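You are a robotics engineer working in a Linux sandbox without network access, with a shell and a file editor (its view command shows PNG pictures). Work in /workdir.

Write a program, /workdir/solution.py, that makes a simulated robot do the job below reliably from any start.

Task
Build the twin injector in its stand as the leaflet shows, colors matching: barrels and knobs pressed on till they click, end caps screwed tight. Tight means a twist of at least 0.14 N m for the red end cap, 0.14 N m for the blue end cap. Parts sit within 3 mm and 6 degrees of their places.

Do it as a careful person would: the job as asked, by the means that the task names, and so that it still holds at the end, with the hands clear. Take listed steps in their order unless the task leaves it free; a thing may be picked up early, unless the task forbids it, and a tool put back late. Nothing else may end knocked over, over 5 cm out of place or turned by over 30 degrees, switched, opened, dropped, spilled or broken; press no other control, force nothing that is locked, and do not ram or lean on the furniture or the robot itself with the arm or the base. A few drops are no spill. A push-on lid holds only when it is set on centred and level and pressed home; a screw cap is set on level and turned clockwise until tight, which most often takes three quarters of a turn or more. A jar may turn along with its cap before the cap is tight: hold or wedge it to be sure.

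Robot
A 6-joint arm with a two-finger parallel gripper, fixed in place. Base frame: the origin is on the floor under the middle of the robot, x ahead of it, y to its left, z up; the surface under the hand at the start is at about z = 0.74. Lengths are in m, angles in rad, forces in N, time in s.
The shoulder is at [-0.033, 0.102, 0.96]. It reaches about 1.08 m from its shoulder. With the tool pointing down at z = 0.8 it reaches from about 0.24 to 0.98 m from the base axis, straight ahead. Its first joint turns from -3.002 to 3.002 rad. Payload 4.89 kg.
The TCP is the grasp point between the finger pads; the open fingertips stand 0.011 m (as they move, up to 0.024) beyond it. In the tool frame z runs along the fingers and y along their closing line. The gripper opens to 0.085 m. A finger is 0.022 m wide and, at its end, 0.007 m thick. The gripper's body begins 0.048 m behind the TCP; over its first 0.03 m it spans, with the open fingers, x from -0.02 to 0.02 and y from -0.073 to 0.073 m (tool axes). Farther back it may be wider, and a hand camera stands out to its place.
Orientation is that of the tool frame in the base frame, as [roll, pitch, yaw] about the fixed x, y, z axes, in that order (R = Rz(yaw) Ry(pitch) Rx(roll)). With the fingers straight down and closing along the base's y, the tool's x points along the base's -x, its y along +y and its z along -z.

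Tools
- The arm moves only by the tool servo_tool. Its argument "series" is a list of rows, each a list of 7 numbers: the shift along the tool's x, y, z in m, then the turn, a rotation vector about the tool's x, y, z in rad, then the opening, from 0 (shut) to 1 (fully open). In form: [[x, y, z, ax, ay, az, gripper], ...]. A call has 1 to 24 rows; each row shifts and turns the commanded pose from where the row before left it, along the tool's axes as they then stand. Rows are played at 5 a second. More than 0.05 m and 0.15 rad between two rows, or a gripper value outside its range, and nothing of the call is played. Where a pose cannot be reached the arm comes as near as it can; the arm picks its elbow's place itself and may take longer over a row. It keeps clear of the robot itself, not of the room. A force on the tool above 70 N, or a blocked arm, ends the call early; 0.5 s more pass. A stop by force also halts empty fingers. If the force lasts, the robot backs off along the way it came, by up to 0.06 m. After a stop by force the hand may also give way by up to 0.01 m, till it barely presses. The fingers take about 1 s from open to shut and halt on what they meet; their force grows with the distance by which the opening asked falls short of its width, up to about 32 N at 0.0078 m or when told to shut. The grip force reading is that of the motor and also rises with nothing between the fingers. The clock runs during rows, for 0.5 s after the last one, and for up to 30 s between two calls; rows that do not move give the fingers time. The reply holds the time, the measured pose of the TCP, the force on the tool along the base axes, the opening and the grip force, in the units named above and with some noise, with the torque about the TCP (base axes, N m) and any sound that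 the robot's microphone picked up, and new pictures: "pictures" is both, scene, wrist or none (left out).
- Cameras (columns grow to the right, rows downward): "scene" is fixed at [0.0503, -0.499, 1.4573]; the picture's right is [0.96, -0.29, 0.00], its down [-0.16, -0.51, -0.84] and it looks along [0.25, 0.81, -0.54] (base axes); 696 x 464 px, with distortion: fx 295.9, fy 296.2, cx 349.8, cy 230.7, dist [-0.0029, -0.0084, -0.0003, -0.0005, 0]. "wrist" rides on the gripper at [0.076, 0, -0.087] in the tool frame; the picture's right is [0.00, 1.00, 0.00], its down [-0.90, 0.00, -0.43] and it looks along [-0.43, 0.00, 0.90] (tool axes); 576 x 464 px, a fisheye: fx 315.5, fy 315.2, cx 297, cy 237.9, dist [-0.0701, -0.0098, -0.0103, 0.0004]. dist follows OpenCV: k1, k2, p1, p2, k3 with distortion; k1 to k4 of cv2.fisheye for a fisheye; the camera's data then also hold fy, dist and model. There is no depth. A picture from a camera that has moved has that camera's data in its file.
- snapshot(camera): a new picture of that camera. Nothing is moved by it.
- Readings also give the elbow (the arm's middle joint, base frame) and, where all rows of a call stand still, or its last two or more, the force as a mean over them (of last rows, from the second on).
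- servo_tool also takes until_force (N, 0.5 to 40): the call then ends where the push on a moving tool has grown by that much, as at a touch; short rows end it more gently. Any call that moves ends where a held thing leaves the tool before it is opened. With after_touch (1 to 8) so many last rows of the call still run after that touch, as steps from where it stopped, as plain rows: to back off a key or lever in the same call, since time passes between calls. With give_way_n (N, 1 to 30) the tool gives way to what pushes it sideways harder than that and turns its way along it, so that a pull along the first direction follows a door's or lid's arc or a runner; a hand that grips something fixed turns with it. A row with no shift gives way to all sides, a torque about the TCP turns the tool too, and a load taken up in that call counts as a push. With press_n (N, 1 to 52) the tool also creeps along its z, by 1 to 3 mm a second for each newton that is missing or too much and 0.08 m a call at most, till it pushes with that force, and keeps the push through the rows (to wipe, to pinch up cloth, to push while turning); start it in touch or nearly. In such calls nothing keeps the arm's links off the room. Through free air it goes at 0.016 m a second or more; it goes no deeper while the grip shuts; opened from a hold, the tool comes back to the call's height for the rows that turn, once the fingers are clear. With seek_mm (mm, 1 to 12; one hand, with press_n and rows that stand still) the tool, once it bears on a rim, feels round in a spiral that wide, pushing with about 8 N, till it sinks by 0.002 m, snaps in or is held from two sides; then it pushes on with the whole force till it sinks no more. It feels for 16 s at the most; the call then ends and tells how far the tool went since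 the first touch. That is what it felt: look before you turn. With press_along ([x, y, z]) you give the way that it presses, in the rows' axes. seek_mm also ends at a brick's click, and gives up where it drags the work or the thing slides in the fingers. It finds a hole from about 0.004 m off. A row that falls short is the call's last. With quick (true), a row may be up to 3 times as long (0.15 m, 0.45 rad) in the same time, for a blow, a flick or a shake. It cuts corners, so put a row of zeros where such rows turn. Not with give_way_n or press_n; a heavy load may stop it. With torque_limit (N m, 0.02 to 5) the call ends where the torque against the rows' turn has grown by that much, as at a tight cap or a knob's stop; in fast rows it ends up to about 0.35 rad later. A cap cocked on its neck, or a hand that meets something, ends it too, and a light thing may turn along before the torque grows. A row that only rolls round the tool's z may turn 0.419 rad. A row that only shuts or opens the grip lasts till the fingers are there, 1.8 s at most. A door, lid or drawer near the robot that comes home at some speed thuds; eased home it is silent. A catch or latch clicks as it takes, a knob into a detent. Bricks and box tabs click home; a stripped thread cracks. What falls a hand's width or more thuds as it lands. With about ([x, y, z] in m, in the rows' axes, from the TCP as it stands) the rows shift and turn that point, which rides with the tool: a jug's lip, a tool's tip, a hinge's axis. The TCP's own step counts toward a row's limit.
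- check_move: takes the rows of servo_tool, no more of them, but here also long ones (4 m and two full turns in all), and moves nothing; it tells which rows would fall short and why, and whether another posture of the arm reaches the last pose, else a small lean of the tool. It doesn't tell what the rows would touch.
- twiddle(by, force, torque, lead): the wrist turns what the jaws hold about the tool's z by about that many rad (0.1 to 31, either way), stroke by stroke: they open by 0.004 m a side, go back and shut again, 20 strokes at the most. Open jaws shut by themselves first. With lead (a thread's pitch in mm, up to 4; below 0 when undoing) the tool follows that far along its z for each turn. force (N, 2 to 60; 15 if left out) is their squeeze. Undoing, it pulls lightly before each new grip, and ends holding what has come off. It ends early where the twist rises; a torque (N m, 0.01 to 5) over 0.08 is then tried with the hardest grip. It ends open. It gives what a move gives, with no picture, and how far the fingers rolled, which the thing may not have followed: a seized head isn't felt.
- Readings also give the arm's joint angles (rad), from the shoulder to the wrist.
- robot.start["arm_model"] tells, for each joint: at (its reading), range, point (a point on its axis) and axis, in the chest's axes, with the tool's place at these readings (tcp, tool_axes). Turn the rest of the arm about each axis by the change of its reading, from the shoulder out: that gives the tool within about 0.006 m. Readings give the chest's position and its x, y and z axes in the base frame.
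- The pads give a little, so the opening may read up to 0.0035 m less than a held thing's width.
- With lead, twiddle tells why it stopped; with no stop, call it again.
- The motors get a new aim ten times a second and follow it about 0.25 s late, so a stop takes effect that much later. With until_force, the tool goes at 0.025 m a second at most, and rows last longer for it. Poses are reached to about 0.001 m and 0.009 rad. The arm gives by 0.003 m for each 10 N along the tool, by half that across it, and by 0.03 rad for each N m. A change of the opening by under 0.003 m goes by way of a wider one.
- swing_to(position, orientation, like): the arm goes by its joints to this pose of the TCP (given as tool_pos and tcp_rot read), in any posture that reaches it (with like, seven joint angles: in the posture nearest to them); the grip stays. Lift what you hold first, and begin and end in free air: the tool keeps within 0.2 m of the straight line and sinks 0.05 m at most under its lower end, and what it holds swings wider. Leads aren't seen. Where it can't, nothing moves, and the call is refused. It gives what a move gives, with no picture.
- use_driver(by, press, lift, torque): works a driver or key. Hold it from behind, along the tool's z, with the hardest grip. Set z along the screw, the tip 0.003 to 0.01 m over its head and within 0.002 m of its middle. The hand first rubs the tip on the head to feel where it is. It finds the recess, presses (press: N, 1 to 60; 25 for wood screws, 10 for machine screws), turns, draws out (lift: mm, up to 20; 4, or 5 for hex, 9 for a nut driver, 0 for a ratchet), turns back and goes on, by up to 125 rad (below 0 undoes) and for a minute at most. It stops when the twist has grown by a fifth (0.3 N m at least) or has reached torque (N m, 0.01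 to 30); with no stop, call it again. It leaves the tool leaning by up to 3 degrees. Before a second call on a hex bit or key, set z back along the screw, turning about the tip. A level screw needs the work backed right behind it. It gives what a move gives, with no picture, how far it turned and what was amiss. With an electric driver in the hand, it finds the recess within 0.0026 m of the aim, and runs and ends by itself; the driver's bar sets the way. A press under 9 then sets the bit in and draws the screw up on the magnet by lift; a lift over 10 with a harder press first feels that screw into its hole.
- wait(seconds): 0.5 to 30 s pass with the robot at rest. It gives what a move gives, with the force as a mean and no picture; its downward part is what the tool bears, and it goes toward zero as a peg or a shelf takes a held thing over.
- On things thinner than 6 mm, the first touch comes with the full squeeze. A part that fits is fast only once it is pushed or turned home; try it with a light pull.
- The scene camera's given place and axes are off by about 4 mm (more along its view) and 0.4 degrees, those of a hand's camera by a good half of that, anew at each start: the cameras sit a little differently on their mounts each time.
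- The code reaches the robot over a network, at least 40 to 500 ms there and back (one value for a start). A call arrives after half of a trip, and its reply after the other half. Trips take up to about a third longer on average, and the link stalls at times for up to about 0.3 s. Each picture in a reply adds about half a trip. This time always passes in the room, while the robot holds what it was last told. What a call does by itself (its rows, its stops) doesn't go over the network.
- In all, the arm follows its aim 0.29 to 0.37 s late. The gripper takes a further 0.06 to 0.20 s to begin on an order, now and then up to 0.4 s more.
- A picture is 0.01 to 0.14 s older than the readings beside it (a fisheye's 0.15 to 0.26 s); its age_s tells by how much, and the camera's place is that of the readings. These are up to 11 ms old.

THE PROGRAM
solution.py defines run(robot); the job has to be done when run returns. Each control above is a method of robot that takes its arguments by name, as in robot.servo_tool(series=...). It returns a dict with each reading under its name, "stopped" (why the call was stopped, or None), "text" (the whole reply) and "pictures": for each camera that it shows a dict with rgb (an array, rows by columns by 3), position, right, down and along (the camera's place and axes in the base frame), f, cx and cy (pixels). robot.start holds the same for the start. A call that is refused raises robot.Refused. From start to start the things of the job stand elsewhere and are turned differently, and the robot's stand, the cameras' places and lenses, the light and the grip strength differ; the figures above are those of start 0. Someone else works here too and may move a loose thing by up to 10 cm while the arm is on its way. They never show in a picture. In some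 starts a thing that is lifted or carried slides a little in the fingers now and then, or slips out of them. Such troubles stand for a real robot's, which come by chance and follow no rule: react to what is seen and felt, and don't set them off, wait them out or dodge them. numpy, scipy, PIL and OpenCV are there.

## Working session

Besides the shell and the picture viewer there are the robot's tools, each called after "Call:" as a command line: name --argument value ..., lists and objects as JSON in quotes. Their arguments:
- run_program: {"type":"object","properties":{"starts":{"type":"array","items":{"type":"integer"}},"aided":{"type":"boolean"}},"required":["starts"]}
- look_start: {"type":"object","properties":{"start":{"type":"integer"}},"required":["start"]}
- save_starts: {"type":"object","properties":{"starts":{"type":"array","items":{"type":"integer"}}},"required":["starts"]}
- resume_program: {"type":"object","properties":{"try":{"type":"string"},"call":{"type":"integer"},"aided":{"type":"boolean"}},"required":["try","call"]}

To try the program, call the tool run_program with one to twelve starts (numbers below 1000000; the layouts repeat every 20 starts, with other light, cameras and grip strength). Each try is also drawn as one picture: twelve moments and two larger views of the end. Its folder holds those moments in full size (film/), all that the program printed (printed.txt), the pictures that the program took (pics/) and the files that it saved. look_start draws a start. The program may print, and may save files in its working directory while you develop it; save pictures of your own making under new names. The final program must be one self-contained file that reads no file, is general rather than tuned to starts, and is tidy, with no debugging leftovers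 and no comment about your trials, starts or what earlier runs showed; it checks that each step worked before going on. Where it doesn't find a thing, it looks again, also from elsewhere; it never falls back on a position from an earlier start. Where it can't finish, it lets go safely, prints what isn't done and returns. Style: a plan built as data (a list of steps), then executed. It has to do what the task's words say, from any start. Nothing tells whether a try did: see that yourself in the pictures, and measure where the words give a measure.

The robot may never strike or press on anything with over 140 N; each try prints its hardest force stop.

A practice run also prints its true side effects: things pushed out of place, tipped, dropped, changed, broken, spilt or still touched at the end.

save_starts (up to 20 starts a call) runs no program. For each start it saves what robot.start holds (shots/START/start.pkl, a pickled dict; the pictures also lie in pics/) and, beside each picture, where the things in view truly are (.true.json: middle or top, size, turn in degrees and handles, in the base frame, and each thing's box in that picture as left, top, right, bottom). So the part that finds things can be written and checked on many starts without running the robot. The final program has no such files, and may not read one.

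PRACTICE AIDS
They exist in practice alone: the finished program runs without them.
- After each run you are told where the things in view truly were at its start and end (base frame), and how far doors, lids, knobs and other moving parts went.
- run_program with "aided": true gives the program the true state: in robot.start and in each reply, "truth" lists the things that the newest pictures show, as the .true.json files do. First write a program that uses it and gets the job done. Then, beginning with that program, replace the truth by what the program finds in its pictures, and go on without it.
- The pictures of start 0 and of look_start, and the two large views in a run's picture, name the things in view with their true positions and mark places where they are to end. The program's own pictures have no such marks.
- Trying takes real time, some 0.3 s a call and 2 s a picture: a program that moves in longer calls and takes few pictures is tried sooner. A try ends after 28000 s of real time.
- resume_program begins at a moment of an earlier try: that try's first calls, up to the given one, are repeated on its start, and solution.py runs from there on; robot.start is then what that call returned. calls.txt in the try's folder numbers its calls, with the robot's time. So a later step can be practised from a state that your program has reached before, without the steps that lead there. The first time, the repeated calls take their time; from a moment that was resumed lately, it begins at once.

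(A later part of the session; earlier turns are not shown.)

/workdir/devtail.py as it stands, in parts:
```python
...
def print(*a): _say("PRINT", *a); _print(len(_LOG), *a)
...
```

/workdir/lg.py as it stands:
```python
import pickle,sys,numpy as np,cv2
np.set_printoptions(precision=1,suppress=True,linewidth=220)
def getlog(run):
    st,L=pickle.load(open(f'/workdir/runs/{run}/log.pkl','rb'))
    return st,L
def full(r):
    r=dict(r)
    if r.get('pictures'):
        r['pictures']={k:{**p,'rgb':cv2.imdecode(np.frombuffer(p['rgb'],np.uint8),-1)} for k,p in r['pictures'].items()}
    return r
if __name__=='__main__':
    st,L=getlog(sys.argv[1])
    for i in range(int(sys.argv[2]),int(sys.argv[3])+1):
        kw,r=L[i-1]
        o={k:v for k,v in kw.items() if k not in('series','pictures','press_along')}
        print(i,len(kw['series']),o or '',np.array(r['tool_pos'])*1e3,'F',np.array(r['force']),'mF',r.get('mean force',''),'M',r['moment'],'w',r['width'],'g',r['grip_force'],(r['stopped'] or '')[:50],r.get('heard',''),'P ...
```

View /workdir/runs/018_start11/film.png

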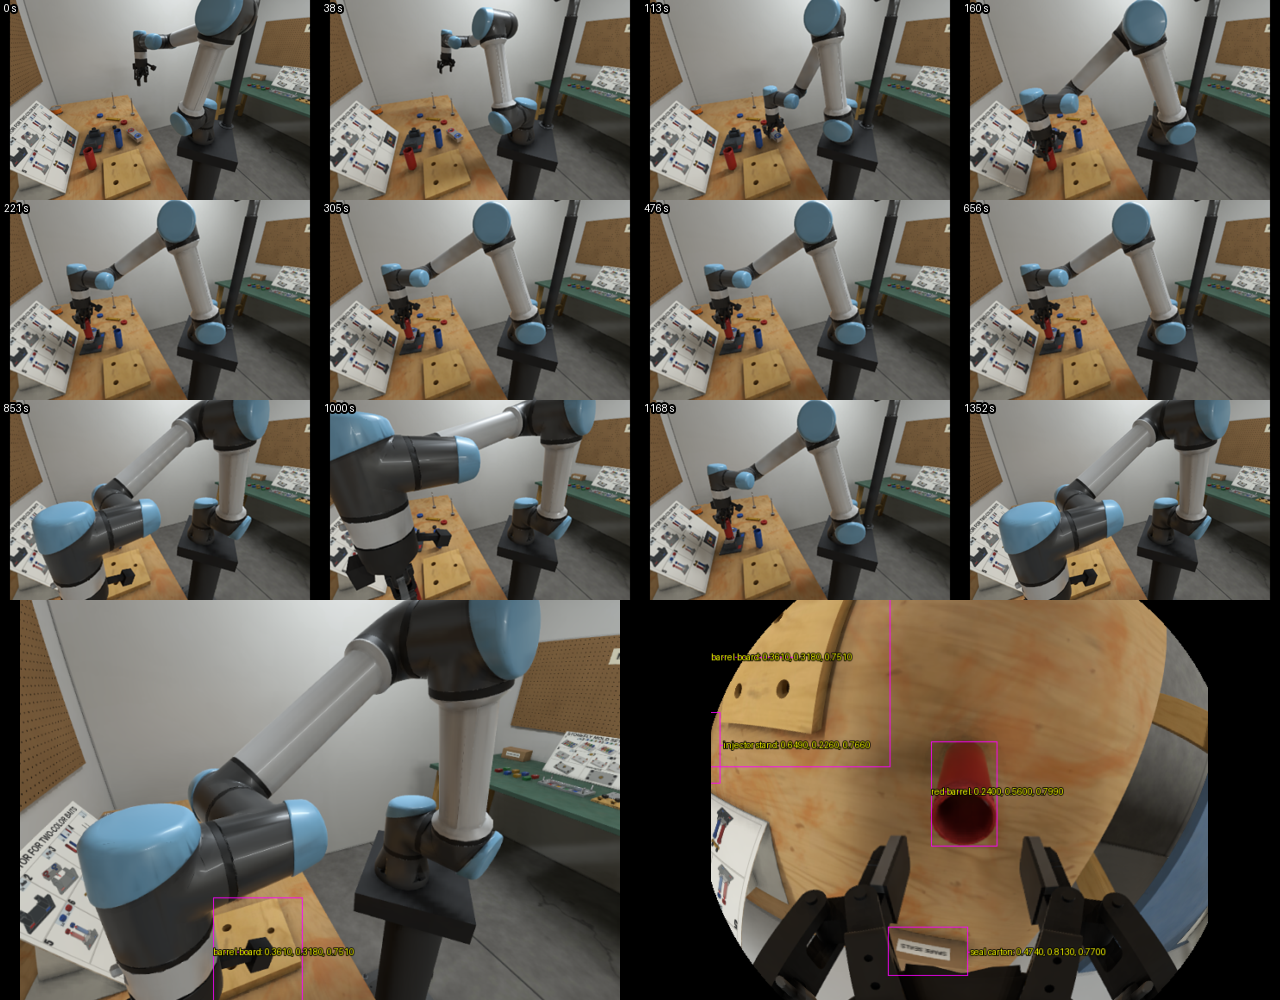

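```bash
cd /workdir; grep -v "  cand" runs/018_start8/notes.txt | cut -c1-190 | sed -n 14,330p | grep -v "^\[[0-9]*\] check" | cut -c1-170 | head -c 29000
```

```text
[26] found knob [664.8 -58.9 739.9] t0.0 y-0.1
[26] found knob [ 759.4 -191.6  739.9] t0.0 y-0.0
[26] == transfer block final (0, 0, 34) h0.0 c0.1 from [506.  457.2 780.4] t180.0 y-124.9 to [593.8 106.5 800.4] t180.0 y-130.7 59 59
[28] target block s0.87 n369 d[-0.1  0.   0. ] r[-0.1  0.  -0.6]
[30] target block s0.78 n552 d[-0.2  0.2 -0.1] r[-0.4  0.3 -1.5]
[32]      call 15 {'until_force': 6} [505.4 457.2 782. ] F [0.  0.2 0.2] Mz 0.02 w 0.0593   
[35] load block s0.45 n436 d[0.7 0.3 0.2] r[ 0.1 16.2 -0.2]
[37] load block s0.77 n404 d[-0.4  0.2 -0.5] r[-0.4 10.9  0.6]
[37] stand s0.98 n308 d[-0.4  0.4 -0. ] r[ 0.  -0.  -0.9] [593.4 106.9 739.8] t0.0 y-130.7
[44]      call 5 {'until_force': 4} [593.  106.6 811.4] F [-0.2  0.  -3.7] Mz -0.02 w 0.0438 stopped in row 5: the force on the tool changed by as much a  
[45]      call 8 {'press_n': 5.0} [592.9 106.2 801. ] F [ 0.2  0.2 -3.3] Mz -0.02 w 0.0438   
[45] sink -0.22
[47] built block s0.84 n526 d[0.  0.4 0.2] r[-0.5  0.4 -3.8]
[47] stand s0.88 n963 d[-0.   0.2  0. ] r[-0.4 -0.1 -1.2] [593.4 107.  739.8] t0.0 y-130.8
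[47] == transfer red barrel final (0, 0, 91) h0.0 c0.0 from [652.7 362.5 840.1] t180.0 y-160.0 to [616.9 134.3 894.2] t180.0 y179.2 54 54
[49] target red barrel s0.93 n178 d[-0.3  0.4 -0. ] r[-0.  -0.1 -0.1]
[51]      call 18 {'until_force': 6} [652.8 362.7 841.4] F [-0.8  0.8  1.4] Mz 0.04 w 0.0545   
[55] load red barrel s0.85 n174 d[-0.9  0.2  0.4] r[ -0.1 -12.1   0. ]
[57] load red barrel s0.77 n180 d[-1.1  0.4  0.2] r[ -0.4 -17.4   0. ]
[57] stand s0.91 n715 d[ 0.4 -0.2 -0. ] r[-0.2  0.1  1.9] [593.8 106.9 739.8] t0.0 y-130.7
[59]      call 4 {'until_force': 4} [617.1 134.1 902.6] F [ 0.2  0.5 -3.7] Mz 0.0 w 0.037 stopped in row 4: the force on the tool changed by as much a  
[60]      call 8 {'press_n': 5.0} [617.5 134.1 899.9] F [-1.7  0.2  3.1] Mz -0.04 w 0.037   
[63]      call 8 {'press_n': 5.0} [617.5 134.1 899.8] F [-0.3 -0.3  3.9] Mz 0.03 w 0.037   
[63] sink 5.8
[64]      call 8 {'press_n': 10.0} [617.7 134.1 899. ] F [-0.9  0.4  8.8] Mz 0.0 w 0.037   
[65]      call 8 {'press_n': 15.0} [618.3 134.1 897.4] F [ 0.6  0.5 12.5] Mz -0.05 w 0.037   
[66]      call 8 {'press_n': 19.0} [618.1 134.  893.9] F [-1.1  0.9 17.9] Mz 0.01 w 0.037  snap 
[71] built red barrel s0.83 n181 d[ 0.6  0.9 -0.3] r[-0.5 -0.1  0. ]
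[71] stand s0.90 n921 d[0.3 0.6 0. ] r[-0.7  0.   3.6] [594.  107.4 739.8] t0.1 y-130.5
[71] == transfer blue barrel final (0, 0, 91) h0.0 c0.0 from [417.1 109.  840.1] t180.0 y180.0 to [570.7  80.2 894.2] t179.9 y-160.5 54 54
[73] target blue barrel s0.94 n181 d[-0.3  0.6  0. ] r[-0.  -0.1  0.1]
[75]      call 18 {'until_force': 6} [417.2 110.  841.1] F [ 0.1 -0.4  0.2] Mz -0.01 w 0.0542   
[80] load blue barrel s0.86 n170 d[0.  0.4 0.6] r[-0.  3. -0.]
[82] load blue barrel s0.63 n177 d[-1.   0.2  1.7] r[-0.2 -7.4  0. ]
[82] stand s0.87 n516 d[-0.6 -0.4 -0. ] r[-0.2 -0.1 -1.9] [593.5 107.  739.8] t0.1 y-130.6
[86]      call 4 {'until_force': 4} [569.2  80.  901.9] F [ 1.  -0.2 -2.8] Mz -0.03 w 0.0373 stopped in row 4: the force on the tool changed by as much a  
[87]      call 8 {'press_n': 5.0} [569.2  80.2 899.3] F [-0.7  0.4  5. ] Mz 0.0 w 0.0373   
[90]      call 8 {'press_n': 5.0} [569.2  80.2 899.3] F [-0.1 -0.3  3. ] Mz -0.01 w 0.0373   
[90] sink 4.46
[91]      call 8 {'press_n': 10.0} [569.5  80.2 898.1] F [-1.5  0.   8.6] Mz -0.03 w 0.0373   
[92]      call 8 {'press_n': 15.0} [569.8  80.4 897.2] F [-1.9  0.5 13.3] Mz -0.02 w 0.0373   
[93]      call 8 {'press_n': 19.0} [570.1  80.2 893. ] F [-1.  -1.7 17.2] Mz 0.01 w 0.0373  snap 
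[98] built blue barrel s0.82 n184 d[-0.2  0.7 -0.4] r[-0.3 -0.2  0. ]
[98] stand s0.78 n726 d[-0.   0.1 -0. ] r[-0.6 -0.2 -1. ] [593.4 107.1 739.8] t0.1 y-130.6
[98] == transfer plunger final (0, 0, 124) h0.0 c0.3 from [ 848.7 -265.3  875.1] t180.0 y150.0 to [616.9 134.8 948.9] t179.9 y179.4 25 25
[100] target plunger s0.92 n288 d[0.3 0.4 0. ] r[-0.3  0.1 -0.4]
[102]      call 18 {'until_force': 6} [ 848.5 -265.6  877. ] F [ 0.5  0.  -0.3] Mz -0.01 w 0.0241   
[108]      call 7 {} [ 849.3 -264.8  948.7] F [ 0.6 -0.1 -0.6] Mz 0.04 w 0.0001 stopped in row 7: the held thing left the tool; the commande  
[108] PRINT plunger on the red side: stopped in row 7: the held thing left the tool; the commanded pose is now the measured one
[116] found plunger [ 848.8 -264.4  740. ] t0.0 y0.0
[116] == transfer plunger final (0, 0, 124) h0.0 c0.3 from [ 848.8 -264.3  875.1] t180.0 y150.0 to [616.9 134.8 948.9] t179.9 y179.4 25 25
[118] target plunger s0.95 n288 d[-0.1  0.1 -0. ] r[-0.4  0.2 -1.4]
[120]      call 18 {'until_force': 6} [ 849.7 -263.9  877.3] F [-0.5 -1.1  0.3] Mz 0.01 w 0.0246   
[125] load plunger s0.87 n288 d[-0.1  0.8 -0.9] r[-1.2 -5.2  0. ]
[127] load plunger s0.85 n288 d[-0.3  0.6 -1. ] r[-1.2 -7.5 -0. ]
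[127] stand s0.79 n525 d[ 0.1 -0.  -0. ] r[-0.2  0.  -0.6] [593.6 107.1 739.8] t0.1 y-130.7
[131]      call 24 {'until_force': 4} [616.6 135.7 957.6] F [ 0.2 -0.5 -1.4] Mz -0.01 w 0.0085   
[132]      call 2 {'until_force': 4} [616.8 135.9 950.1] F [ 0.2 -1.7 -1. ] Mz 0.02 w 0.0085   
[133]      call 8 {'press_n': 5.0} [616.9 135.7 949.6] F [-0.4  0.5  3.8] Mz 0.0 w 0.0085   
[133] sink 0.27
[136] built plunger s0.87 n54 d[0.4 1.1 0.1] r[-0.3  0.1 -0. ]
[136] stand s0.72 n658 d[ 0.  0. -0.] r[-0.4 -0.   3.1] [593.6 107.1 739.8] t0.1 y-130.5
[136] == transfer plunger final (0, 0, 124) h0.0 c0.3 from [818.6 -31.7 875.2] t180.0 y170.0 to [570.2  80.2 949. ] t179.9 y169.5 25 25
[138] target plunger s0.91 n289 d[-0.7  0.8  0. ] r[-0.2  0.  -0.1]
[140]      call 18 {'until_force': 6} [818.  -30.5 877.6] F [-0.5  0.1  0. ] Mz 0.01 w 0.0246   
[144]      call 7 {} [817.6 -31.5 948.7] F [ 0.1 -0.3  0.2] Mz 0.01 w 0.0 stopped in row 7: the held thing left the tool; the commande  
[144] PRINT plunger on the blue side: stopped in row 7: the held thing left the tool; the commanded pose is now the measured one
[152] found plunger [818.1 -31.2 740. ] t0.0 y0.0
[152] == transfer plunger final (0, 0, 124) h0.0 c0.3 from [818.1 -31.2 875.1] t180.0 y170.0 to [570.2  80.2 949. ] t179.9 y169.5 25 25
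[154] target plunger s0.92 n288 d[ 0.  -0.3 -0. ] r[-0.4  0.1 -2. ]
[156]      call 18 {'until_force': 6} [819.  -32.  877.4] F [ 0.3  0.3 -0.4] Mz -0.01 w 0.025   
[163] load plunger s0.91 n292 d[ 0.5  0.4 -1. ] r[-0.5 -6.2  0. ]
[165] load plunger s0.94 n294 d[-0.1  0.  -1.5] r[ 0.7 -2.7  0. ]
[165] stand s0.77 n587 d[-0.1 -0.3  0. ] r[-0.3 -0.1 -0.4] [593.5 106.8 739.8] t0.1 y-130.5
[167]      call 24 {'until_force': 4} [571.2  78.9 956.7] F [-0.2  0.  -0.5] Mz 0.01 w 0.0091   
[168]      call 2 {'until_force': 4} [571.2  78.8 949.5] F [0.  0.  0.6] Mz 0.01 w 0.0091 stopped in row 2: the force on the tool changed by as much a  
[169]      call 8 {'press_n': 5.0} [571.3  78.8 949.5] F [-0.4 -0.2  5.3] Mz 0.02 w 0.0091   
[172]      call 8 {'press_n': 5.0} [571.4  78.8 949.5] F [-0.2  0.5  3.9] Mz -0.01 w 0.0091   
[172] sink 1.03
[175] built plunger s0.94 n53 d[ 0.4 -0.6  0.2] r[ 0.1  0.1 -0. ]
[175] stand s0.77 n695 d[-0.1 -0.2  0. ] r[-0.2  0.   1.2] [593.4 106.6 739.8] t0.2 y-130.5
[175] == transfer red cap final (0, 0, 11) h0.0 c0.5 from [957.9   0.6 767. ] t180.0 y169.9 to [616.8 134.5 927.9] t179.8 y179.5 62 62
[177] target red cap s0.99 n87 d[ 0.1  0.2 -0. ] r[ 0.  -0.  -2.5]
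[179] target red cap s0.94 n150 d[ 0.   0.4 -0. ] r[-0.   0.  -0.7]
[181]      call 11 {'until_force': 6} [958.6   1.5 768.3] F [-0.6 -0.1  0.2] Mz -0.02 w 0.0626   
[186] load red cap s0.76 n151 d[-0.6  0.5  0.5] r[-0.2 23.8  0. ]
[188] load red cap s0.68 n149 d[0.1 0.4 0.1] r[-0.2 30.7  0. ]
[188] stand s0.85 n769 d[0.1 0.4 0. ] r[-0.4  0.2 -0.3] [593.5 106.9 739.8] t0.2 y-130.5
[192]      call 17 {'until_force': 4} [617.1 135.  932.4] F [ 0.  -0.1 -0.1] Mz -0.01 w 0.0467 stopped in row 17: the force on the tool changed by as much   
[193]      call 8 {'press_n': 5.0} [617.1 134.9 932.4] F [-0.8 -0.3  4.2] Mz 0.03 w 0.0467   
[195]      call 8 {'press_n': 5.0} [617.1 134.9 932.4] F [-1.2 -0.6  4.2] Mz 0.0 w 0.0467   
[195] sink 4.66
[196]      call 12 {'press_n': 4.0, 'torque_limit': 0.1} [616.8 135.  931.5] F [-1.4 -1.9  4.2] Mz 0.0 w 0.0467   
[196] turn 2.4 False
[202]      call 23 {'press_n': 4.0, 'torque_limit': 0.1} [617.  134.8 929. ] F [-1.3  0.7  3.7] Mz 0.02 w 0.0459   
[202] turn 6.99 False
[212]      call 23 {'press_n': 4.0, 'torque_limit': 0.1} [616.9 134.4 928.2] F [ 0.1 -0.6  2.6] Mz 0.01 w 0.0463   
[212] turn 11.59 False
[219]      call 23 {'press_n': 4.0, 'torque_limit': 0.1} [617.  135.  927.5] F [1.  0.4 2.7] Mz 0.04 w 0.0468   
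[219] turn 16.19 False
[226]      call 23 {'press_n': 4.0, 'torque_limit': 0.1} [617.1 134.5 928.9] F [-0.7 -0.3  1. ] Mz -0.13 w 0.0469 stopped in row 14: the torque grew by the amount asked; 
[226] turn 18.58 True
[227]      call 8 {'press_n': 13.0} [617.1 134.6 928.7] F [-2.  -0.4 11.7] Mz -0.11 w 0.0469   
[228]      call 4 {'press_n': 13.0} [617.1 134.7 928.6] F [-2.8 -0.3 13.2] Mz 0.22 w 0.0469   
[229]      call 4 {'press_n': 13.0} [617.1 134.6 928.6] F [-1.6  0.1 10.9] Mz 0.24 w 0.0469   
[230]      call 4 {'press_n': 13.0} [617.4 134.4 928.6] F [-1.3  0.4 11.5] Mz 0.21 w 0.0469   
[231]      call 4 {'press_n': 13.0} [617.2 134.5 928.6] F [-3.6 -0.4 13.2] Mz 0.23 w 0.0469   
[231] twists 13 [0.2 0.2 0.2 0.2]
[235] built red cap s0.85 n107 d[ 0.3 -0.   0.2] r[ 0.  -0.1 -0. ]
[235] stand s0.83 n716 d[ 0.5  0.1 -0. ] r[-0.2  0.2 -1.7] [594.  107.  739.8] t0.2 y-130.6
[235] == transfer blue cap final (0, 0, 11) h0.0 c0.5 from [ 786.9 -105.1  765.1] t178.4 y159.8 to [570.7  80.3 928. ] t179.8 y169.4 62 62
[237] target blue cap s0.98 n86 d[0.1 0.3 0. ] r[0.  0.  1.2]
[239] target blue cap s0.85 n153 d[0.7 0.4 0. ] r[ -0.   -0.  -11.3]
[241]      call 11 {'until_force': 6} [ 789.1 -102.7  766.9] F [ 0.   0.1 -0.1] Mz -0.02 w 0.0628   
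[245] load blue cap s0.68 n149 d[-0.2  0.4 -0.2] r[-0.2 11.4  0. ]
[247] load blue cap s0.67 n150 d[-0.7  0.5  0.1] r[-0.2 -7.4 -0. ]
[247] stand s0.83 n681 d[-0.5 -0.3  0. ] r[-0.1  0.  -2.6] [593.5 106.7 739.8] t0.2 y-130.7
[251]      call 17 {'until_force': 4} [570.8  80.7 961.2] F [ 0.5 -0.4 -0.4] Mz 0.04 w 0.0468 stopped in row 12: the force on the tool changed by as much   
[252]      call 8 {'press_n': 5.0} [570.1  79.7 947.1] F [ 0.3  0.1 -0.5] Mz 0.01 w 0.0468   
[253]      call 4 {'until_force': 4} [570.3  79.6 931.6] F [ 0.2 -0.1  0.6] Mz -0.01 w 0.0468   
[254]      call 8 {'press_n': 5.0} [570.5  80.  930.3] F [ 1.2 -1.3  5.2] Mz 0.01 w 0.0464   
[256]      call 8 {'press_n': 5.0} [570.8  79.9 930.3] F [-2.2  0.6  5.5] Mz -0.02 w 0.0464   
[256] sink 2.65
[257]      call 12 {'press_n': 4.0, 'torque_limit': 0.1} [570.1  79.7 929.9] F [-1.9 -1.2  3.8] Mz 0.04 w 0.0464   
[257] turn 2.41 False
[263]      call 23 {'press_n': 4.0, 'torque_limit': 0.1} [569.7  79.6 928.2] F [-1.   0.6  6. ] Mz 0.02 w 0.0466   
[263] turn 7.01 False
[270]      call 23 {'press_n': 4.0, 'torque_limit': 0.1} [570.2  79.6 929. ] F [-0.4 -0.5  2.5] Mz 0.03 w 0.0468   
[270] turn 11.61 False
[276]      call 23 {'press_n': 4.0, 'torque_limit': 0.1} [570.3  79.7 927.4] F [-1.1  0.1  4.1] Mz 0.01 w 0.0461   
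[276] turn 16.22 False
[284]      call 23 {'press_n': 4.0, 'torque_limit': 0.1} [569.7  79.6 928.8] F [ 0.9 -0.4  1. ] Mz -0.15 w 0.0463 stopped in row 14: the torque grew by the amount asked; 
[284] turn 18.6 True
[285]      call 8 {'press_n': 13.0} [570.3  79.7 928.5] F [-2.6 -0.9 11.6] Mz -0.03 w 0.0463   
[286]      call 4 {'press_n': 13.0} [570.6  79.6 927.5] F [-1.6 -1.9 11. ] Mz 0.21 w 0.0459   
[287]      call 4 {'press_n': 13.0} [570.6  79.4 927.2] F [-1.  -1.3 11.6] Mz 0.22 w 0.0459   
[288]      call 4 {'press_n': 13.0} [570.6  79.1 927.1] F [-0.2 -1.9 13.5] Mz 0.24 w 0.0459   
[289]      call 4 {'press_n': 13.0} [570.4  79.  927. ] F [-0.4 -1.9 11.5] Mz 0.24 w 0.0454   
[289] twists 13 [0.2 0.2 0.2 0.2]
[294] built blue cap s0.72 n107 d[-0.3  0.1  0.1] r[-0. -0. -0.]
[294] stand s0.83 n694 d[ 0.1 -0.4 -0. ] r[ 0.2 -0.2 -3.1] [593.6 106.3 739.8] t0.2 y-130.9
[294] == transfer yoke final (0, 0, 8) h0.0 c0.1 from [821.8 107.4 768.1] t180.0 y106.2 to [593.7 107.1 977. ] t179.8 y-130.9 40 40
[296] target yoke s0.93 n146 d[0.3 0.4 0. ] r[ 0.  -0.  -1.8]
[298] target yoke s0.92 n245 d[0.1 0.  0. ] r[0.1 0.  0.9]
[300]      call 11 {'until_force': 6} [822.4 107.7 769.5] F [0.4 0.  0.3] Mz 0.01 w 0.04   
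[303] load yoke s0.87 n230 d[ 0.4  0.9 -0.1] r[ 0.1 13.3  2.2]
[305] load yoke s0.96 n224 d[-0.5  0.5 -0.1] r[0.1 3.9 1.5]
[305] stand s0.89 n385 d[0.  0.3 0. ] r[-0.  -0.   1.8] [593.6 106.6 739.8] t0.2 y-130.8
[308]      call 6 {'until_force': 4} [594.1 107.6 975.9] F [-0.8 -0.7  0.1] Mz -0.04 w 0.0242   
[309]      call 8 {'press_n': 5.0} [594.2 107.4 975.9] F [-1.   0.2  4.9] Mz 0.0 w 0.0242   
[309] sink 0.22
[313] built yoke s0.98 n235 d[-0.1  0.1 -0. ] r[-0.1  0.1 -4.3]
[313] stand s0.80 n710 d[-0.2 -0.3  0. ] r[-0.2 -0.3 -3. ] [593.4 106.3 739.8] t0.2 y-131.0
[313] == transfer knob final (0, 0, 10.5) h0.0 c0.4 from [664.9 -58.9 767.3] t180.0 y159.7 to [616.9 134.3 988.2] t179.8 y-131.0 43 43
[315] target knob s0.82 n120 d[ 0.   0.1 -0. ] r[ 0.   0.  -3.9]
[317] target knob s0.77 n178 d[ 0.1  0.1 -0. ] r[-0.   0.  -1.8]
[319]      call 12 {'until_force': 6} [664.9 -58.9 768.5] F [-0.2  0.4  0.4] Mz -0.01 w 0.0432   
[322] load knob s0.59 n139 d[-3.5  0.5  3.8] r[  0.  -28.1   0. ]
[324]      call 13 {} [ 627.3  102.4 1035.3] F [-0.4  0.6 -0.1] Mz -0.02 w 0.0001 stopped in row 10: the held thing left the tool; the command thud 
[324] PRINT knob on the red side: stopped in row 10: the held thing left the tool; the commanded pose is now the measured one
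[332] found knob [474.2 320.1 777.4] t90.0 y111.4
[332] == transfer knob final (0, 0, 10.5) h0.0 c0.4 from [ 759.7 -190.9  767.2] t180.0 y151.2 to [617.4 134.6 988.1] t179.8 y-130.8 43 43
[334] target knob s0.82 n118 d[-0.3 -0.6 -0. ] r[0.  0.  4.1]
[336] target knob s0.72 n176 d[ 0.5  0.1 -0. ] r[-0.   0.   4.2]
[338]      call 12 {'until_force': 6} [ 759.9 -191.5  769.2] F [-0.1  0.4  0.4] Mz 0.02 w 0.0433   
[344] load knob s0.52 n137 d[-3.6  0.5  4.2] r[  0. -13.   0.]
[346] load knob s0.58 n137 d[ 1.8 -0.  -2. ] r[ 0.1 -4.2  0. ]
[346] stand s0.80 n583 d[-0.3  0.2 -0. ] r[-0.1 -0.2 -1.3] [593.6 106.5 739.7] t0.2 y-130.9
[349]      call 2 {'until_force': 4} [617.  133.6 993.8] F [0.8 0.9 0.3] Mz -0.01 w 0.0277   
[350]      call 8 {'press_n': 5.0} [616.7 133.6 987.8] F [-0.3  0.5  4.2] Mz -0.03 w 0.0277  snap 
[350] sink -1.67
[355] built knob s0.72 n178 d[ 0.5 -0.7  0.1] r[-0.1  0.  -0. ]
[355] stand s0.77 n667 d[ 0.1 -0.3  0. ] r[ 0.   0.  -2.4] [593.8 106.3 739.7] t0.2 y-131.0
[355] == transfer knob BENCH (0, 0, 10.5) h1.7 c4.5 from [480.7 346.3 794. ] t135.0 y-104.0 to [684.3 -94.3 767.1] t135.0 y160.0 43 43
[357] target knob s0.00 n71 d[0. 0. 0.] r[0. 0. 0.]
[403] PRINT knob on the blue side: the knob is not in sight
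[431] PRINT knob on the blue side: the knob is not in sight
[459] PRINT knob on the blue side: the knob is not in sight
[487] PRINT knob on the blue side: the knob is not in sight
[515] PRINT knob on the blue side: the knob is not in sight
[543] PRINT knob on the blue side: the knob is not in sight
[571] PRINT knob on the blue side: the knob is not in sight
[599] PRINT knob on the blue side: the knob is not in sight
[627] PRINT knob on the blue side: the knob is not in sight
[636] PRINT Not done: knob on the blue side
```

```bash
cd /workdir; python3 lg.py 018_start8 102 109;  python3 lg.py 018_start8 120 125; python3 lg.py 018_start8 140 144; python3 lg.py 018_start8 319 326; grep -n "^\[332\]\|^\[36[0-9]\]\|^\[40[0-3]\]" runs/018_start8/notes.txt | cut -c1-120 | head -60; ls runs/018_start8 runs/018_start8/pics | head -30
```

```text
102 18 {'until_force': 6} [ 848.5 -265.6  877. ] F [ 0.5  0.  -0.3] mF  M [0.04, 0.01, -0.01] w 0.0241 g 0.1    t250.1
103 3  [ 848.5 -265.6  875.7] F [ 0.1 -0.1 -1. ] mF [0.01, -0.12, 0.42] M [-0.02, -0.02, 0.03] w 0.0241 g 0.0    t251.5
104 1  [ 848.5 -265.6  875.8] F [0.3 0.1 0.5] mF  M [-0.01, 0.02, -0.01] w 0.0241 g 0.0    t252.5
105 1  [ 848.6 -264.4  875.6] F [0.8 1.  0. ] mF  M [0.01, -0.01, 0.02] w 0.0241 g 0.0    t253.5
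106 1  [ 849.1 -264.9  875.8] F [ 0.1 -1.   0. ] mF  M [0.0, -0.01, 0.02] w 0.0241 g 0.1    t254.6
107 2  [ 849.1 -264.9  875.9] F [0.  0.1 0.3] mF [-0.29, -0.23, 0.17] M [-0.03, 0.02, -0.01] w 0.0086 g 33.3    t256.4
108 7  [ 849.3 -264.8  948.7] F [ 0.6 -0.1 -0.6] mF [0.28, -0.05, 1.35] M [-0.04, 0.05, 0.04] w 0.0001 g 27.2 stopped in row 7: the held thing left the tool; th  PIC t258.5
109 3  [ 849.3 -264.8  948.7] F [-0.8 -0.7  0. ] mF [-0.24, -0.19, -0.04] M [0.0, -0.04, -0.02] w 0.0001 g 27.2    t260.1
120 18 {'until_force': 6} [ 849.7 -263.9  877.3] F [-0.5 -1.1  0.3] mF  M [0.02, 0.01, 0.01] w 0.0246 g 0.0    t289.4
121 3  [ 849.4 -263.9  875.6] F [ 0.6  0.6 -0.1] mF [0.19, 0.18, 0.16] M [-0.03, -0.03, -0.02] w 0.0246 g 0.1    t290.8
122 1  [ 849.4 -263.9  875.7] F [ 0.1 -0.2 -1. ] mF  M [0.01, 0.03, 0.0] w 0.0246 g 0.0    t291.8
123 1  [ 848.8 -264.6  875.7] F [ 1.1 -0.5  0.2] mF  M [-0.02, -0.02, 0.03] w 0.0246 g 0.0    t292.8
124 2  [ 848.2 -264.   875.6] F [0.4 0.3 0.4] mF [-0.13, -0.19, 0.23] M [-0.01, 0.02, 0.0] w 0.0085 g 33.9    t294.6
125 7  [ 848.2 -264.5  947.5] F [ 0.2  0.4 -0.4] mF [-0.08, 0.18, -0.87] M [0.0, 0.03, -0.01] w 0.0085 g 34.1   PIC t296.9
140 18 {'until_force': 6} [818.  -30.5 877.6] F [-0.5  0.1  0. ] mF  M [0.01, 0.02, 0.01] w 0.0246 g 0.0    t332.4
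141 3  [817.8 -30.4 875.6] F [-1.1 -0.4 -0.7] mF [-0.14, 0.37, -0.07] M [0.0, 0.02, -0.01] w 0.0246 g 0.1    t333.9
142 1  [817.8 -30.4 875.7] F [ 0.3  0.2 -0.3] mF  M [0.02, 0.01, 0.01] w 0.0246 g 0.1    t334.9
143 2  [818.5 -30.9 875.7] F [-0.3 -0.9  0. ] mF [-0.14, -0.15, 0.08] M [-0.02, 0.01, -0.01] w 0.009 g 33.7    t336.5
144 7  [817.6 -31.5 948.7] F [ 0.1 -0.3  0.2] mF [-0.08, -0.08, 0.92] M [0.0, 0.03, 0.01] w 0.0 g 27.2 stopped in row 7: the held thing left the tool; th  PIC t338.7
319 12 {'until_force': 6} [664.9 -58.9 768.5] F [-0.2  0.4  0.4] mF  M [-0.02, 0.0, -0.01] w 0.0432 g 0.1    t700.2
320 3  [664.9 -59.1 766.5] F [-0.8 -0.1 -0.2] mF [0.02, -0.04, -0.26] M [-0.01, -0.01, 0.02] w 0.0432 g 0.1    t701.6
321 2  [664.9 -59.1 766.6] F [0.1 0.8 0.5] mF [0.22, 0.12, 0.41] M [-0.01, 0.02, -0.01] w 0.0275 g 33.4    t703.3
322 6  [664.3 -58.4 814.3] F [0.7 0.3 0.6] mF [-0.05, 0.1, 0.14] M [-0.02, 0.0, 0.01] w 0.0275 g 34.4   PIC t705.3
323 6  [ 665.6  -58.8 1035.8] F [ 0.3  0.  -0.3] mF  M [-0.01, -0.02, 0.02] w 0.0275 g 33.8    t708.0
324 13  [ 627.3  102.4 1035.3] F [-0.4  0.6 -0.1] mF  M [0.04, 0.01, -0.02] w 0.0001 g 26.5 stopped in row 10: the held thing left the tool; t thud PIC t710.5
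325 3  [ 628.7  101.4 1035.8] F [0.7 0.5 0.1] mF [0.14, -0.26, -0.26] M [-0.04, 0.0, 0.03] w 0.0001 g 26.7    t712.1
326 1  [ 628.7  101.4 1035.8] F [ 0.  -0.1  0.1] mF [-0.17, 0.3, -0.02] M [0.04, 0.01, 0.01] w 0.0001 g 26.1    t713.1
235:[332] check stand s0.77 n2004 d[ 0.6  0.  -0.1] r[-0.6 -0.2  2.9]
236:[332] check board s0.89 n625 d[ 0.2  0.1 -0.2] r[-0.1 -0.1 -0.5]
237:[332]   cand knob 0.38 s0.05 n75 [526.4 332.2 764. ] t0.0 y-0.0
238:[332]   cand knob 0.35 s0.12 n144 [538.6 268.8 777.4] t90.0 y145.7
239:[332]   cand knob 0.34 s0.12 n133 [541.9 281.5 777.4] t90.0 y30.7
240:[332]   cand knob 0.32 s0.17 n129 [530.  269.  777.4] t90.0 y-153.7
241:[332]   cand knob 0.32 s0.09 n168 [530.6 286.5 777.4] t90.0 y143.2
242:[332]   cand knob 0.28 s0.19 n53 [472.7 349.6 777.4] t90.0 y-128.7
243:[332]   cand knob 0.27 s0.38 n55 [474.2 320.1 777.4] t90.0 y111.4
244:[332]   cand knob 0.25 s0.14 n71 [471.8 338.7 777.4] t90.0 y130.1
245:[332] found knob [474.2 320.1 777.4] t90.0 y111.4
246:[332] == transfer knob final (0, 0, 10.5) h0.0 c0.4 from [ 759.7 -190.9  767.2] t180.0 y151.2 to [617.4 134.6 988.1]
261:[363] check board s0.90 n1029 d[-0.1 -0.7 -0.2] r[-0.1 -0.  -2.1]
262:[363]   cand knob 0.52 s0.12 n64 [177.7 625.7 740. ] t0.0 y-0.0
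263:[363]   cand knob 0.36 s0.12 n49 [186.  607.4 753.4] t90.0 y107.6
264:[363]   cand knob 0.36 s0.09 n148 [182.5 287.3 753.4] t90.0 y71.7
265:[363]   cand knob 0.25 s0.09 n225 [472.4 353.6 777.4] t90.0 y49.2
266:[363]   cand knob 0.25 s0.15 n198 [451.9 346.6 777.4] t90.0 y-158.0
267:[363]   cand knob 0.24 s0.07 n232 [469.6 338.1 777.4] t90.0 y-50.8
268:[363]   cand knob 0.23 s0.07 n233 [457.2 354.8 777.4] t90.0 y-60.4
269:[363]   cand knob 0.23 s0.10 n222 [540.3 285.9 777.4] t90.0 y42.6
270:[363]   cand knob 0.23 s0.13 n240 [518.8 288.9 777.4] t90.0 y88.1
271:[363]   cand knob 0.23 s0.17 n186 [526.3 270.6 777.4] t90.0 y-153.9
272:[363]   cand knob 0.22 s0.06 n255 [535.  277.9 777.4] t90.0 y-86.4
289:[403] check leaflet s0.92 n747 d[-0.1  0.  -0. ] r[-0.4 -0.2 -0.1]
290:[403] check stand s0.81 n2347 d[-0.2 -0.  -0.1] r[0.2 0.2 0.4]
291:[403] check board s0.92 n770 d[-0.1 -0.  -0. ] r[ 0.1  0.  -1.3]
292:[403]   cand knob 0.52 s0.13 n55 [333.8 884.6 740. ] t0.0 y0.0
293:[403]   cand knob 0.45 s0.05 n54 [338.1 856.9 740. ] t0.0 y0.0
294:[403]   cand knob 0.37 s0.02 n36 [321.9 878.1 753.4] t90.0 y-143.4
295:[403]   cand knob 0.47 s0.14 n169 [258.7 723.2 740. ] t0.0 y-0.0
296:[403]   cand knob 0.35 s0.15 n119 [269.  717.5 753.4] t90.0 y-168.5
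297:[403]   cand knob 0.21 s0.10 n204 [460.4 355.9 777.4] t90.0 y103.6
298:[403]   cand knob 0.20 s0.11 n256 [466.8 349.8 777.4] t90.0 y-137.4
299:[403]   cand knob 0.19 s0.14 n234 [470.1 340.8 777.4] t90.0 y24.8
300:[403]   cand knob 0.21 s0.13 n188 [527.7 268.5 777.4] t90.0 y-99.1
301:[403]   cand knob 0.20 s0.09 n265 [544.5 281.1 777.4] t90.0 y-103.5
302:[403]   cand knob 0.20 s0.09 n244 [529.3 293.  777.4] t90.0 y-56.7
303:[403]   cand knob 0.18 s0.13 n225 [521.5 278.8 777.4] t90.0 y173.5
304:[403]   cand knob 0.18 s0.12 n218 [541.  270.  777.4] t90.0 y136.8
305:[403] PRINT knob on the blue side: the knob is not in sight
runs/018_start8:
calls.txt
film
film.png
log.pkl
notes.txt
pics
printed.txt
solution.py

runs/018_start8/pics:
000_scene.json
000_scene.png
000_wrist.json
000_wrist.png
002_wrist.json
002_wrist.png
005_wrist.json
005_wrist.png
008_wrist.json
008_wrist.png
010_wrist.json
010_wrist.png
013_wrist.json
013_wrist.png
015_wrist.json
015_wrist.png
018_wrist.json
018_wrist.png
021_wrist.json
```

View /workdir/runs/018_start8/film.png

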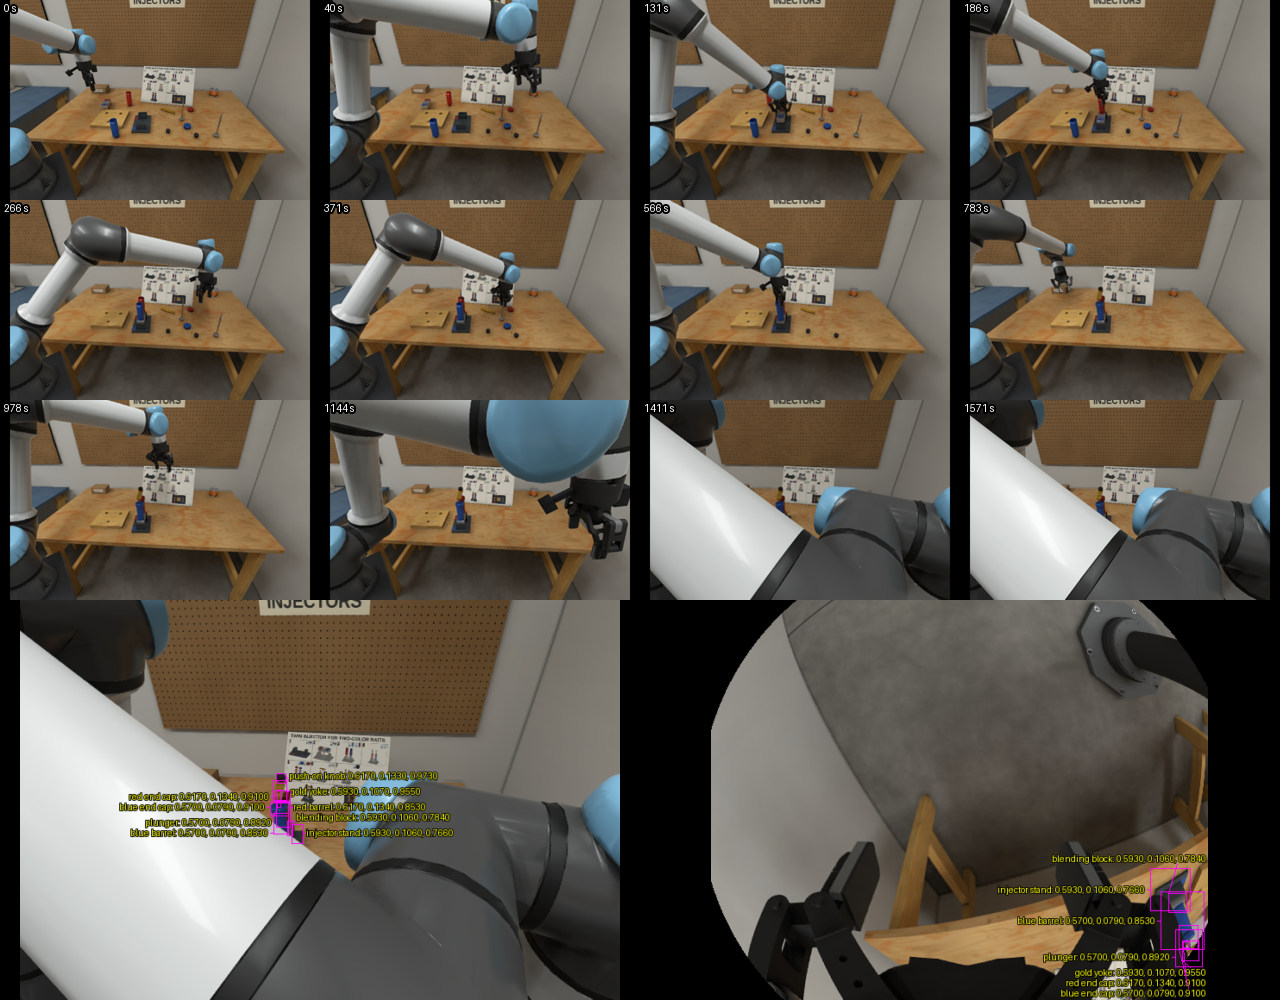

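```bash
cd /workdir; python3 - <<'E'
from lg import *
st,L=getlog('018_start8')
for i,(kw,r) in enumerate(L,1):
    if 320<i<410 and r.get('truth'):
        t=r['truth']
        print(i,[(x['name'][:12],np.round(x['centre'],3).tolist()) for x in t if 'knob' in x['name']])
print(L[321][1]['truth'][0])
print([k for k in L[323][1]])
from PIL import Image
ims=[Image.fromarray(full(L[i-1][1])['pictures']['wrist']['rgb']) for i in (108,144,322,324)]
O=Image.new('RGB',(576*2,464*2))
for k,im in enumerate(ims): O.paste(im,(576*(k%2),464*(k//2)))
O.save('v/a.png')
E
```

```text
321 [('push-on knob', [0.759, -0.192, 0.752]), ('push-on knob', [0.664, -0.059, 0.752])]
322 [('push-on knob', [0.759, -0.192, 0.752]), ('push-on knob', [0.664, -0.058, 0.799])]
323 [('push-on knob', [0.759, -0.192, 0.752]), ('push-on knob', [0.665, -0.059, 1.021])]
324 [('push-on knob', [0.759, -0.192, 0.752]), ('push-on knob', [0.621, 0.108, 0.764])]
325 [('push-on knob', [0.759, -0.192, 0.752]), ('push-on knob', [0.621, 0.108, 0.764])]
326 [('push-on knob', [0.759, -0.192, 0.752]), ('push-on knob', [0.621, 0.108, 0.764])]
327 [('push-on knob', [0.759, -0.192, 0.752]), ('push-on knob', [0.621, 0.108, 0.764])]
328 [('push-on knob', [0.759, -0.192, 0.752]), ('push-on knob', [0.621, 0.108, 0.764])]
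329 [('push-on knob', [0.759, -0.192, 0.752]), ('push-on knob', [0.621, 0.108, 0.764])]
330 [('push-on knob', [0.759, -0.192, 0.752]), ('push-on knob', [0.621, 0.108, 0.764])]
331 [('push-on knob', [0.759, -0.192, 0.752]), ('push-on knob', [0.621, 0.108, 0.764])]
332 [('push-on knob', [0.759, -0.192, 0.752]), ('push-on knob', [0.621, 0.108, 0.764])]
333 [('push-on knob', [0.759, -0.192, 0.752]), ('push-on knob', [0.621, 0.108, 0.764])]
334 [('push-on knob', [0.759, -0.192, 0.752]), ('push-on knob', [0.621, 0.108, 0.764])]
335 [('push-on knob', [0.759, -0.192, 0.752]), ('push-on knob', [0.621, 0.108, 0.764])]
336 [('push-on knob', [0.759, -0.192, 0.752]), ('push-on knob', [0.621, 0.108, 0.764])]
337 [('push-on knob', [0.759, -0.192, 0.752]), ('push-on knob', [0.621, 0.108, 0.764])]
338 [('push-on knob', [0.759, -0.192, 0.752]), ('push-on knob', [0.621, 0.108, 0.764])]
339 [('push-on knob', [0.759, -0.192, 0.752]), ('push-on knob', [0.621, 0.108, 0.764])]
340 [('push-on knob', [0.759, -0.192, 0.752]), ('push-on knob', [0.621, 0.108, 0.764])]
341 [('push-on knob', [0.759, -0.192, 0.752]), ('push-on knob', [0.621, 0.108, 0.764])]
342 [('push-on knob', [0.759, -0.192, 0.752]), ('push-on knob', [0.621, 0.108, 0.764])]
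343 [('push-on knob', [0.759, -0.191, 0.752]), ('push-on knob', [0.621, 0.108, 0.764])]
344 [('push-on knob', [0.76, -0.192, 0.8]), ('push-on knob', [0.621, 0.108, 0.764])]
345 [('push-on knob', [0.759, -0.192, 0.941]), ('push-on knob', [0.621, 0.108, 0.764])]
346 [('push-on knob', [0.615, 0.132, 1.009]), ('push-on knob', [0.621, 0.108, 0.764])]
347 [('push-on knob', [0.617, 0.133, 0.985]), ('push-on knob', [0.621, 0.108, 0.764])]
348 [('push-on knob', [0.616, 0.133, 0.985]), ('push-on knob', [0.621, 0.108, 0.764])]
349 [('push-on knob', [0.616, 0.133, 0.979]), ('push-on knob', [0.621, 0.108, 0.764])]
350 [('push-on knob', [0.616, 0.133, 0.973]), ('push-on knob', [0.621, 0.108, 0.764])]
351 [('push-on knob', [0.616, 0.133, 0.973]), ('push-on knob', [0.621, 0.108, 0.764])]
352 [('push-on knob', [0.616, 0.133, 0.973]), ('push-on knob', [0.621, 0.108, 0.764])]
353 [('push-on knob', [0.616, 0.133, 0.973]), ('push-on knob', [0.621, 0.108, 0.764])]
354 [('push-on knob', [0.617, 0.133, 0.973]), ('push-on knob', [0.621, 0.108, 0.764])]
355 [('push-on knob', [0.617, 0.133, 0.973]), ('push-on knob', [0.621, 0.108, 0.764])]
356 [('push-on knob', [0.617, 0.133, 0.973]), ('push-on knob', [0.621, 0.108, 0.764])]
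357 [('push-on knob', [0.617, 0.133, 0.973]), ('push-on knob', [0.621, 0.108, 0.764])]
358 [('push-on knob', [0.617, 0.133, 0.973]), ('push-on knob', [0.621, 0.108, 0.764])]
359 [('push-on knob', [0.617, 0.133, 0.973]), ('push-on knob', [0.621, 0.108, 0.764])]
360 [('push-on knob', [0.617, 0.133, 0.973]), ('push-on knob', [0.621, 0.108, 0.764])]
361 [('push-on knob', [0.617, 0.133, 0.973]), ('push-on knob', [0.621, 0.108, 0.764])]
362 [('push-on knob', [0.617, 0.133, 0.973]), ('push-on knob', [0.621, 0.108, 0.764])]
363 [('push-on knob', [0.617, 0.133, 0.973]), ('push-on knob', [0.621, 0.108, 0.764])]
364 [('push-on knob', [0.617, 0.133, 0.973]), ('push-on knob', [0.621, 0.108, 0.764])]
365 [('push-on knob', [0.617, 0.133, 0.973]), ('push-on knob', [0.621, 0.108, 0.764])]
366 [('push-on knob', [0.617, 0.133, 0.973]), ('push-on knob', [0.621, 0.108, 0.764])]
367 [('push-on knob', [0.617, 0.133, 0.973]), ('push-on knob', [0.621, 0.108, 0.764])]
368 [('push-on knob', [0.617, 0.133, 0.973]), ('push-on knob', [0.621, 0.108, 0.764])]
369 [('push-on knob', [0.617, 0.133, 0.973]), ('push-on knob', [0.621, 0.108, 0.764])]
370 [('push-on knob', [0.617, 0.133, 0.973]), ('push-on knob', [0.621, 0.108, 0.764])]
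371 [('push-on knob', [0.617, 0.133, 0.973]), ('push-on knob', [0.621, 0.108, 0.764])]
372 [('push-on knob', [0.617, 0.133, 0.973]), ('push-on knob', [0.621, 0.108, 0.764])]
373 [('push-on knob', [0.617, 0.133, 0.973]), ('push-on knob', [0.621, 0.108, 0.764])]
374 [('push-on knob', [0.617, 0.133, 0.973]), ('push-on knob', [0.621, 0.108, 0.764])]
375 [('push-on knob', [0.617, 0.133, 0.973]), ('push-on knob', [0.621, 0.108, 0.764])]
376 [('push-on knob', [0.617, 0.133, 0.973]), ('push-on knob', [0.621, 0.108, 0.764])]
377 [('push-on knob', [0.617, 0.133, 0.973]), ('push-on knob', [0.621, 0.108, 0.764])]
378 [('push-on knob', [0.617, 0.133, 0.973]), ('push-on knob', [0.621, 0.108, 0.764])]
379 [('push-on knob', [0.617, 0.133, 0.973]), ('push-on knob', [0.621, 0.108, 0.764])]
380 [('push-on knob', [0.617, 0.133, 0.973]), ('push-on knob', [0.621, 0.108, 0.764])]
381 [('push-on knob', [0.617, 0.133, 0.973]), ('push-on knob', [0.621, 0.108, 0.764])]
382 [('push-on knob', [0.617, 0.133, 0.973]), ('push-on knob', [0.621, 0.108, 0.764])]
383 [('push-on knob', [0.617, 0.133, 0.973]), ('push-on knob', [0.621, 0.108, 0.764])]
384 [('push-on knob', [0.617, 0.133, 0.973]), ('push-on knob', [0.621, 0.108, 0.764])]
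385 [('push-on knob', [0.617, 0.133, 0.973]), ('push-on knob', [0.621, 0.108, 0.764])]
386 [('push-on knob', [0.617, 0.133, 0.973]), ('push-on knob', [0.621, 0.108, 0.764])]
387 [('push-on knob', [0.617, 0.133, 0.973]), ('push-on knob', [0.621, 0.108, 0.764])]
388 [('push-on knob', [0.617, 0.133, 0.973]), ('push-on knob', [0.621, 0.108, 0.764])]
389 [('push-on knob', [0.617, 0.133, 0.973]), ('push-on knob', [0.621, 0.108, 0.764])]
390 [('push-on knob', [0.617, 0.133, 0.973]), ('push-on knob', [0.621, 0.108, 0.764])]
391 [('push-on knob', [0.617, 0.133, 0.973]), ('push-on knob', [0.621, 0.108, 0.764])]
392 [('push-on knob', [0.617, 0.133, 0.973]), ('push-on knob', [0.621, 0.108, 0.764])]
393 [('push-on knob', [0.617, 0.133, 0.973]), ('push-on knob', [0.621, 0.108, 0.764])]
394 [('push-on knob', [0.617, 0.133, 0.973]), ('push-on knob', [0.621, 0.108, 0.764])]
395 [('push-on knob', [0.617, 0.133, 0.973]), ('push-on knob', [0.621, 0.108, 0.764])]
396 [('push-on knob', [0.617, 0.133, 0.973]), ('push-on knob', [0.621, 0.108, 0.764])]
397 [('push-on knob', [0.617, 0.133, 0.973]), ('push-on knob', [0.621, 0.108, 0.764])]
398 [('push-on knob', [0.617, 0.133, 0.973]), ('push-on knob', [0.621, 0.108, 0.764])]
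399 [('push-on knob', [0.617, 0.133, 0.973]), ('push-on knob', [0.621, 0.108, 0.764])]
400 [('push-on knob', [0.617, 0.133, 0.973]), ('push-on knob', [0.621, 0.108, 0.764])]
401 [('push-on knob', [0.617, 0.133, 0.973]), ('push-on knob', [0.621, 0.108, 0.764])]
402 [('push-on knob', [0.617, 0.133, 0.973]), ('push-on knob', [0.621, 0.108, 0.764])]
403 [('push-on knob', [0.617, 0.133, 0.973]), ('push-on knob', [0.621, 0.108, 0.764])]
404 [('push-on knob', [0.617, 0.133, 0.973]), ('push-on knob', [0.621, 0.108, 0.764])]
405 [('push-on knob', [0.617, 0.133, 0.973]), ('push-on knob', [0.621, 0.108, 0.764])]
406 [('push-on knob', [0.617, 0.133, 0.973]), ('push-on knob', [0.621, 0.108, 0.764])]
407 [('push-on knob', [0.617, 0.133, 0.973]), ('push-on knob', [0.621, 0.108, 0.764])]
408 [('push-on knob', [0.617, 0.133, 0.973]), ('push-on knob', [0.621, 0.108, 0.764])]
409 [('push-on knob', [0.617, 0.133, 0.973]), ('push-on knob', [0.621, 0.108, 0.764])]
{'name': 'injector stand', 'centre': [0.593, 0.106, 0.766], 'size': [0.17, 0.11, 0.052], 'yaw': -131.0, 'tilt': 0, 'foot_top_z': [0.74, 0.792]}
['stopped', 'time_s', 'tool_pos', 'tcp_rot', 'force', 'moment', 'width', 'grip_force', 'joint angles', 'elbow', "joints allow a turn about the tool's z of", 'chest position', 'chest axes', 'heard', 'stopped in row 10', 'truth', 'pictures']
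```

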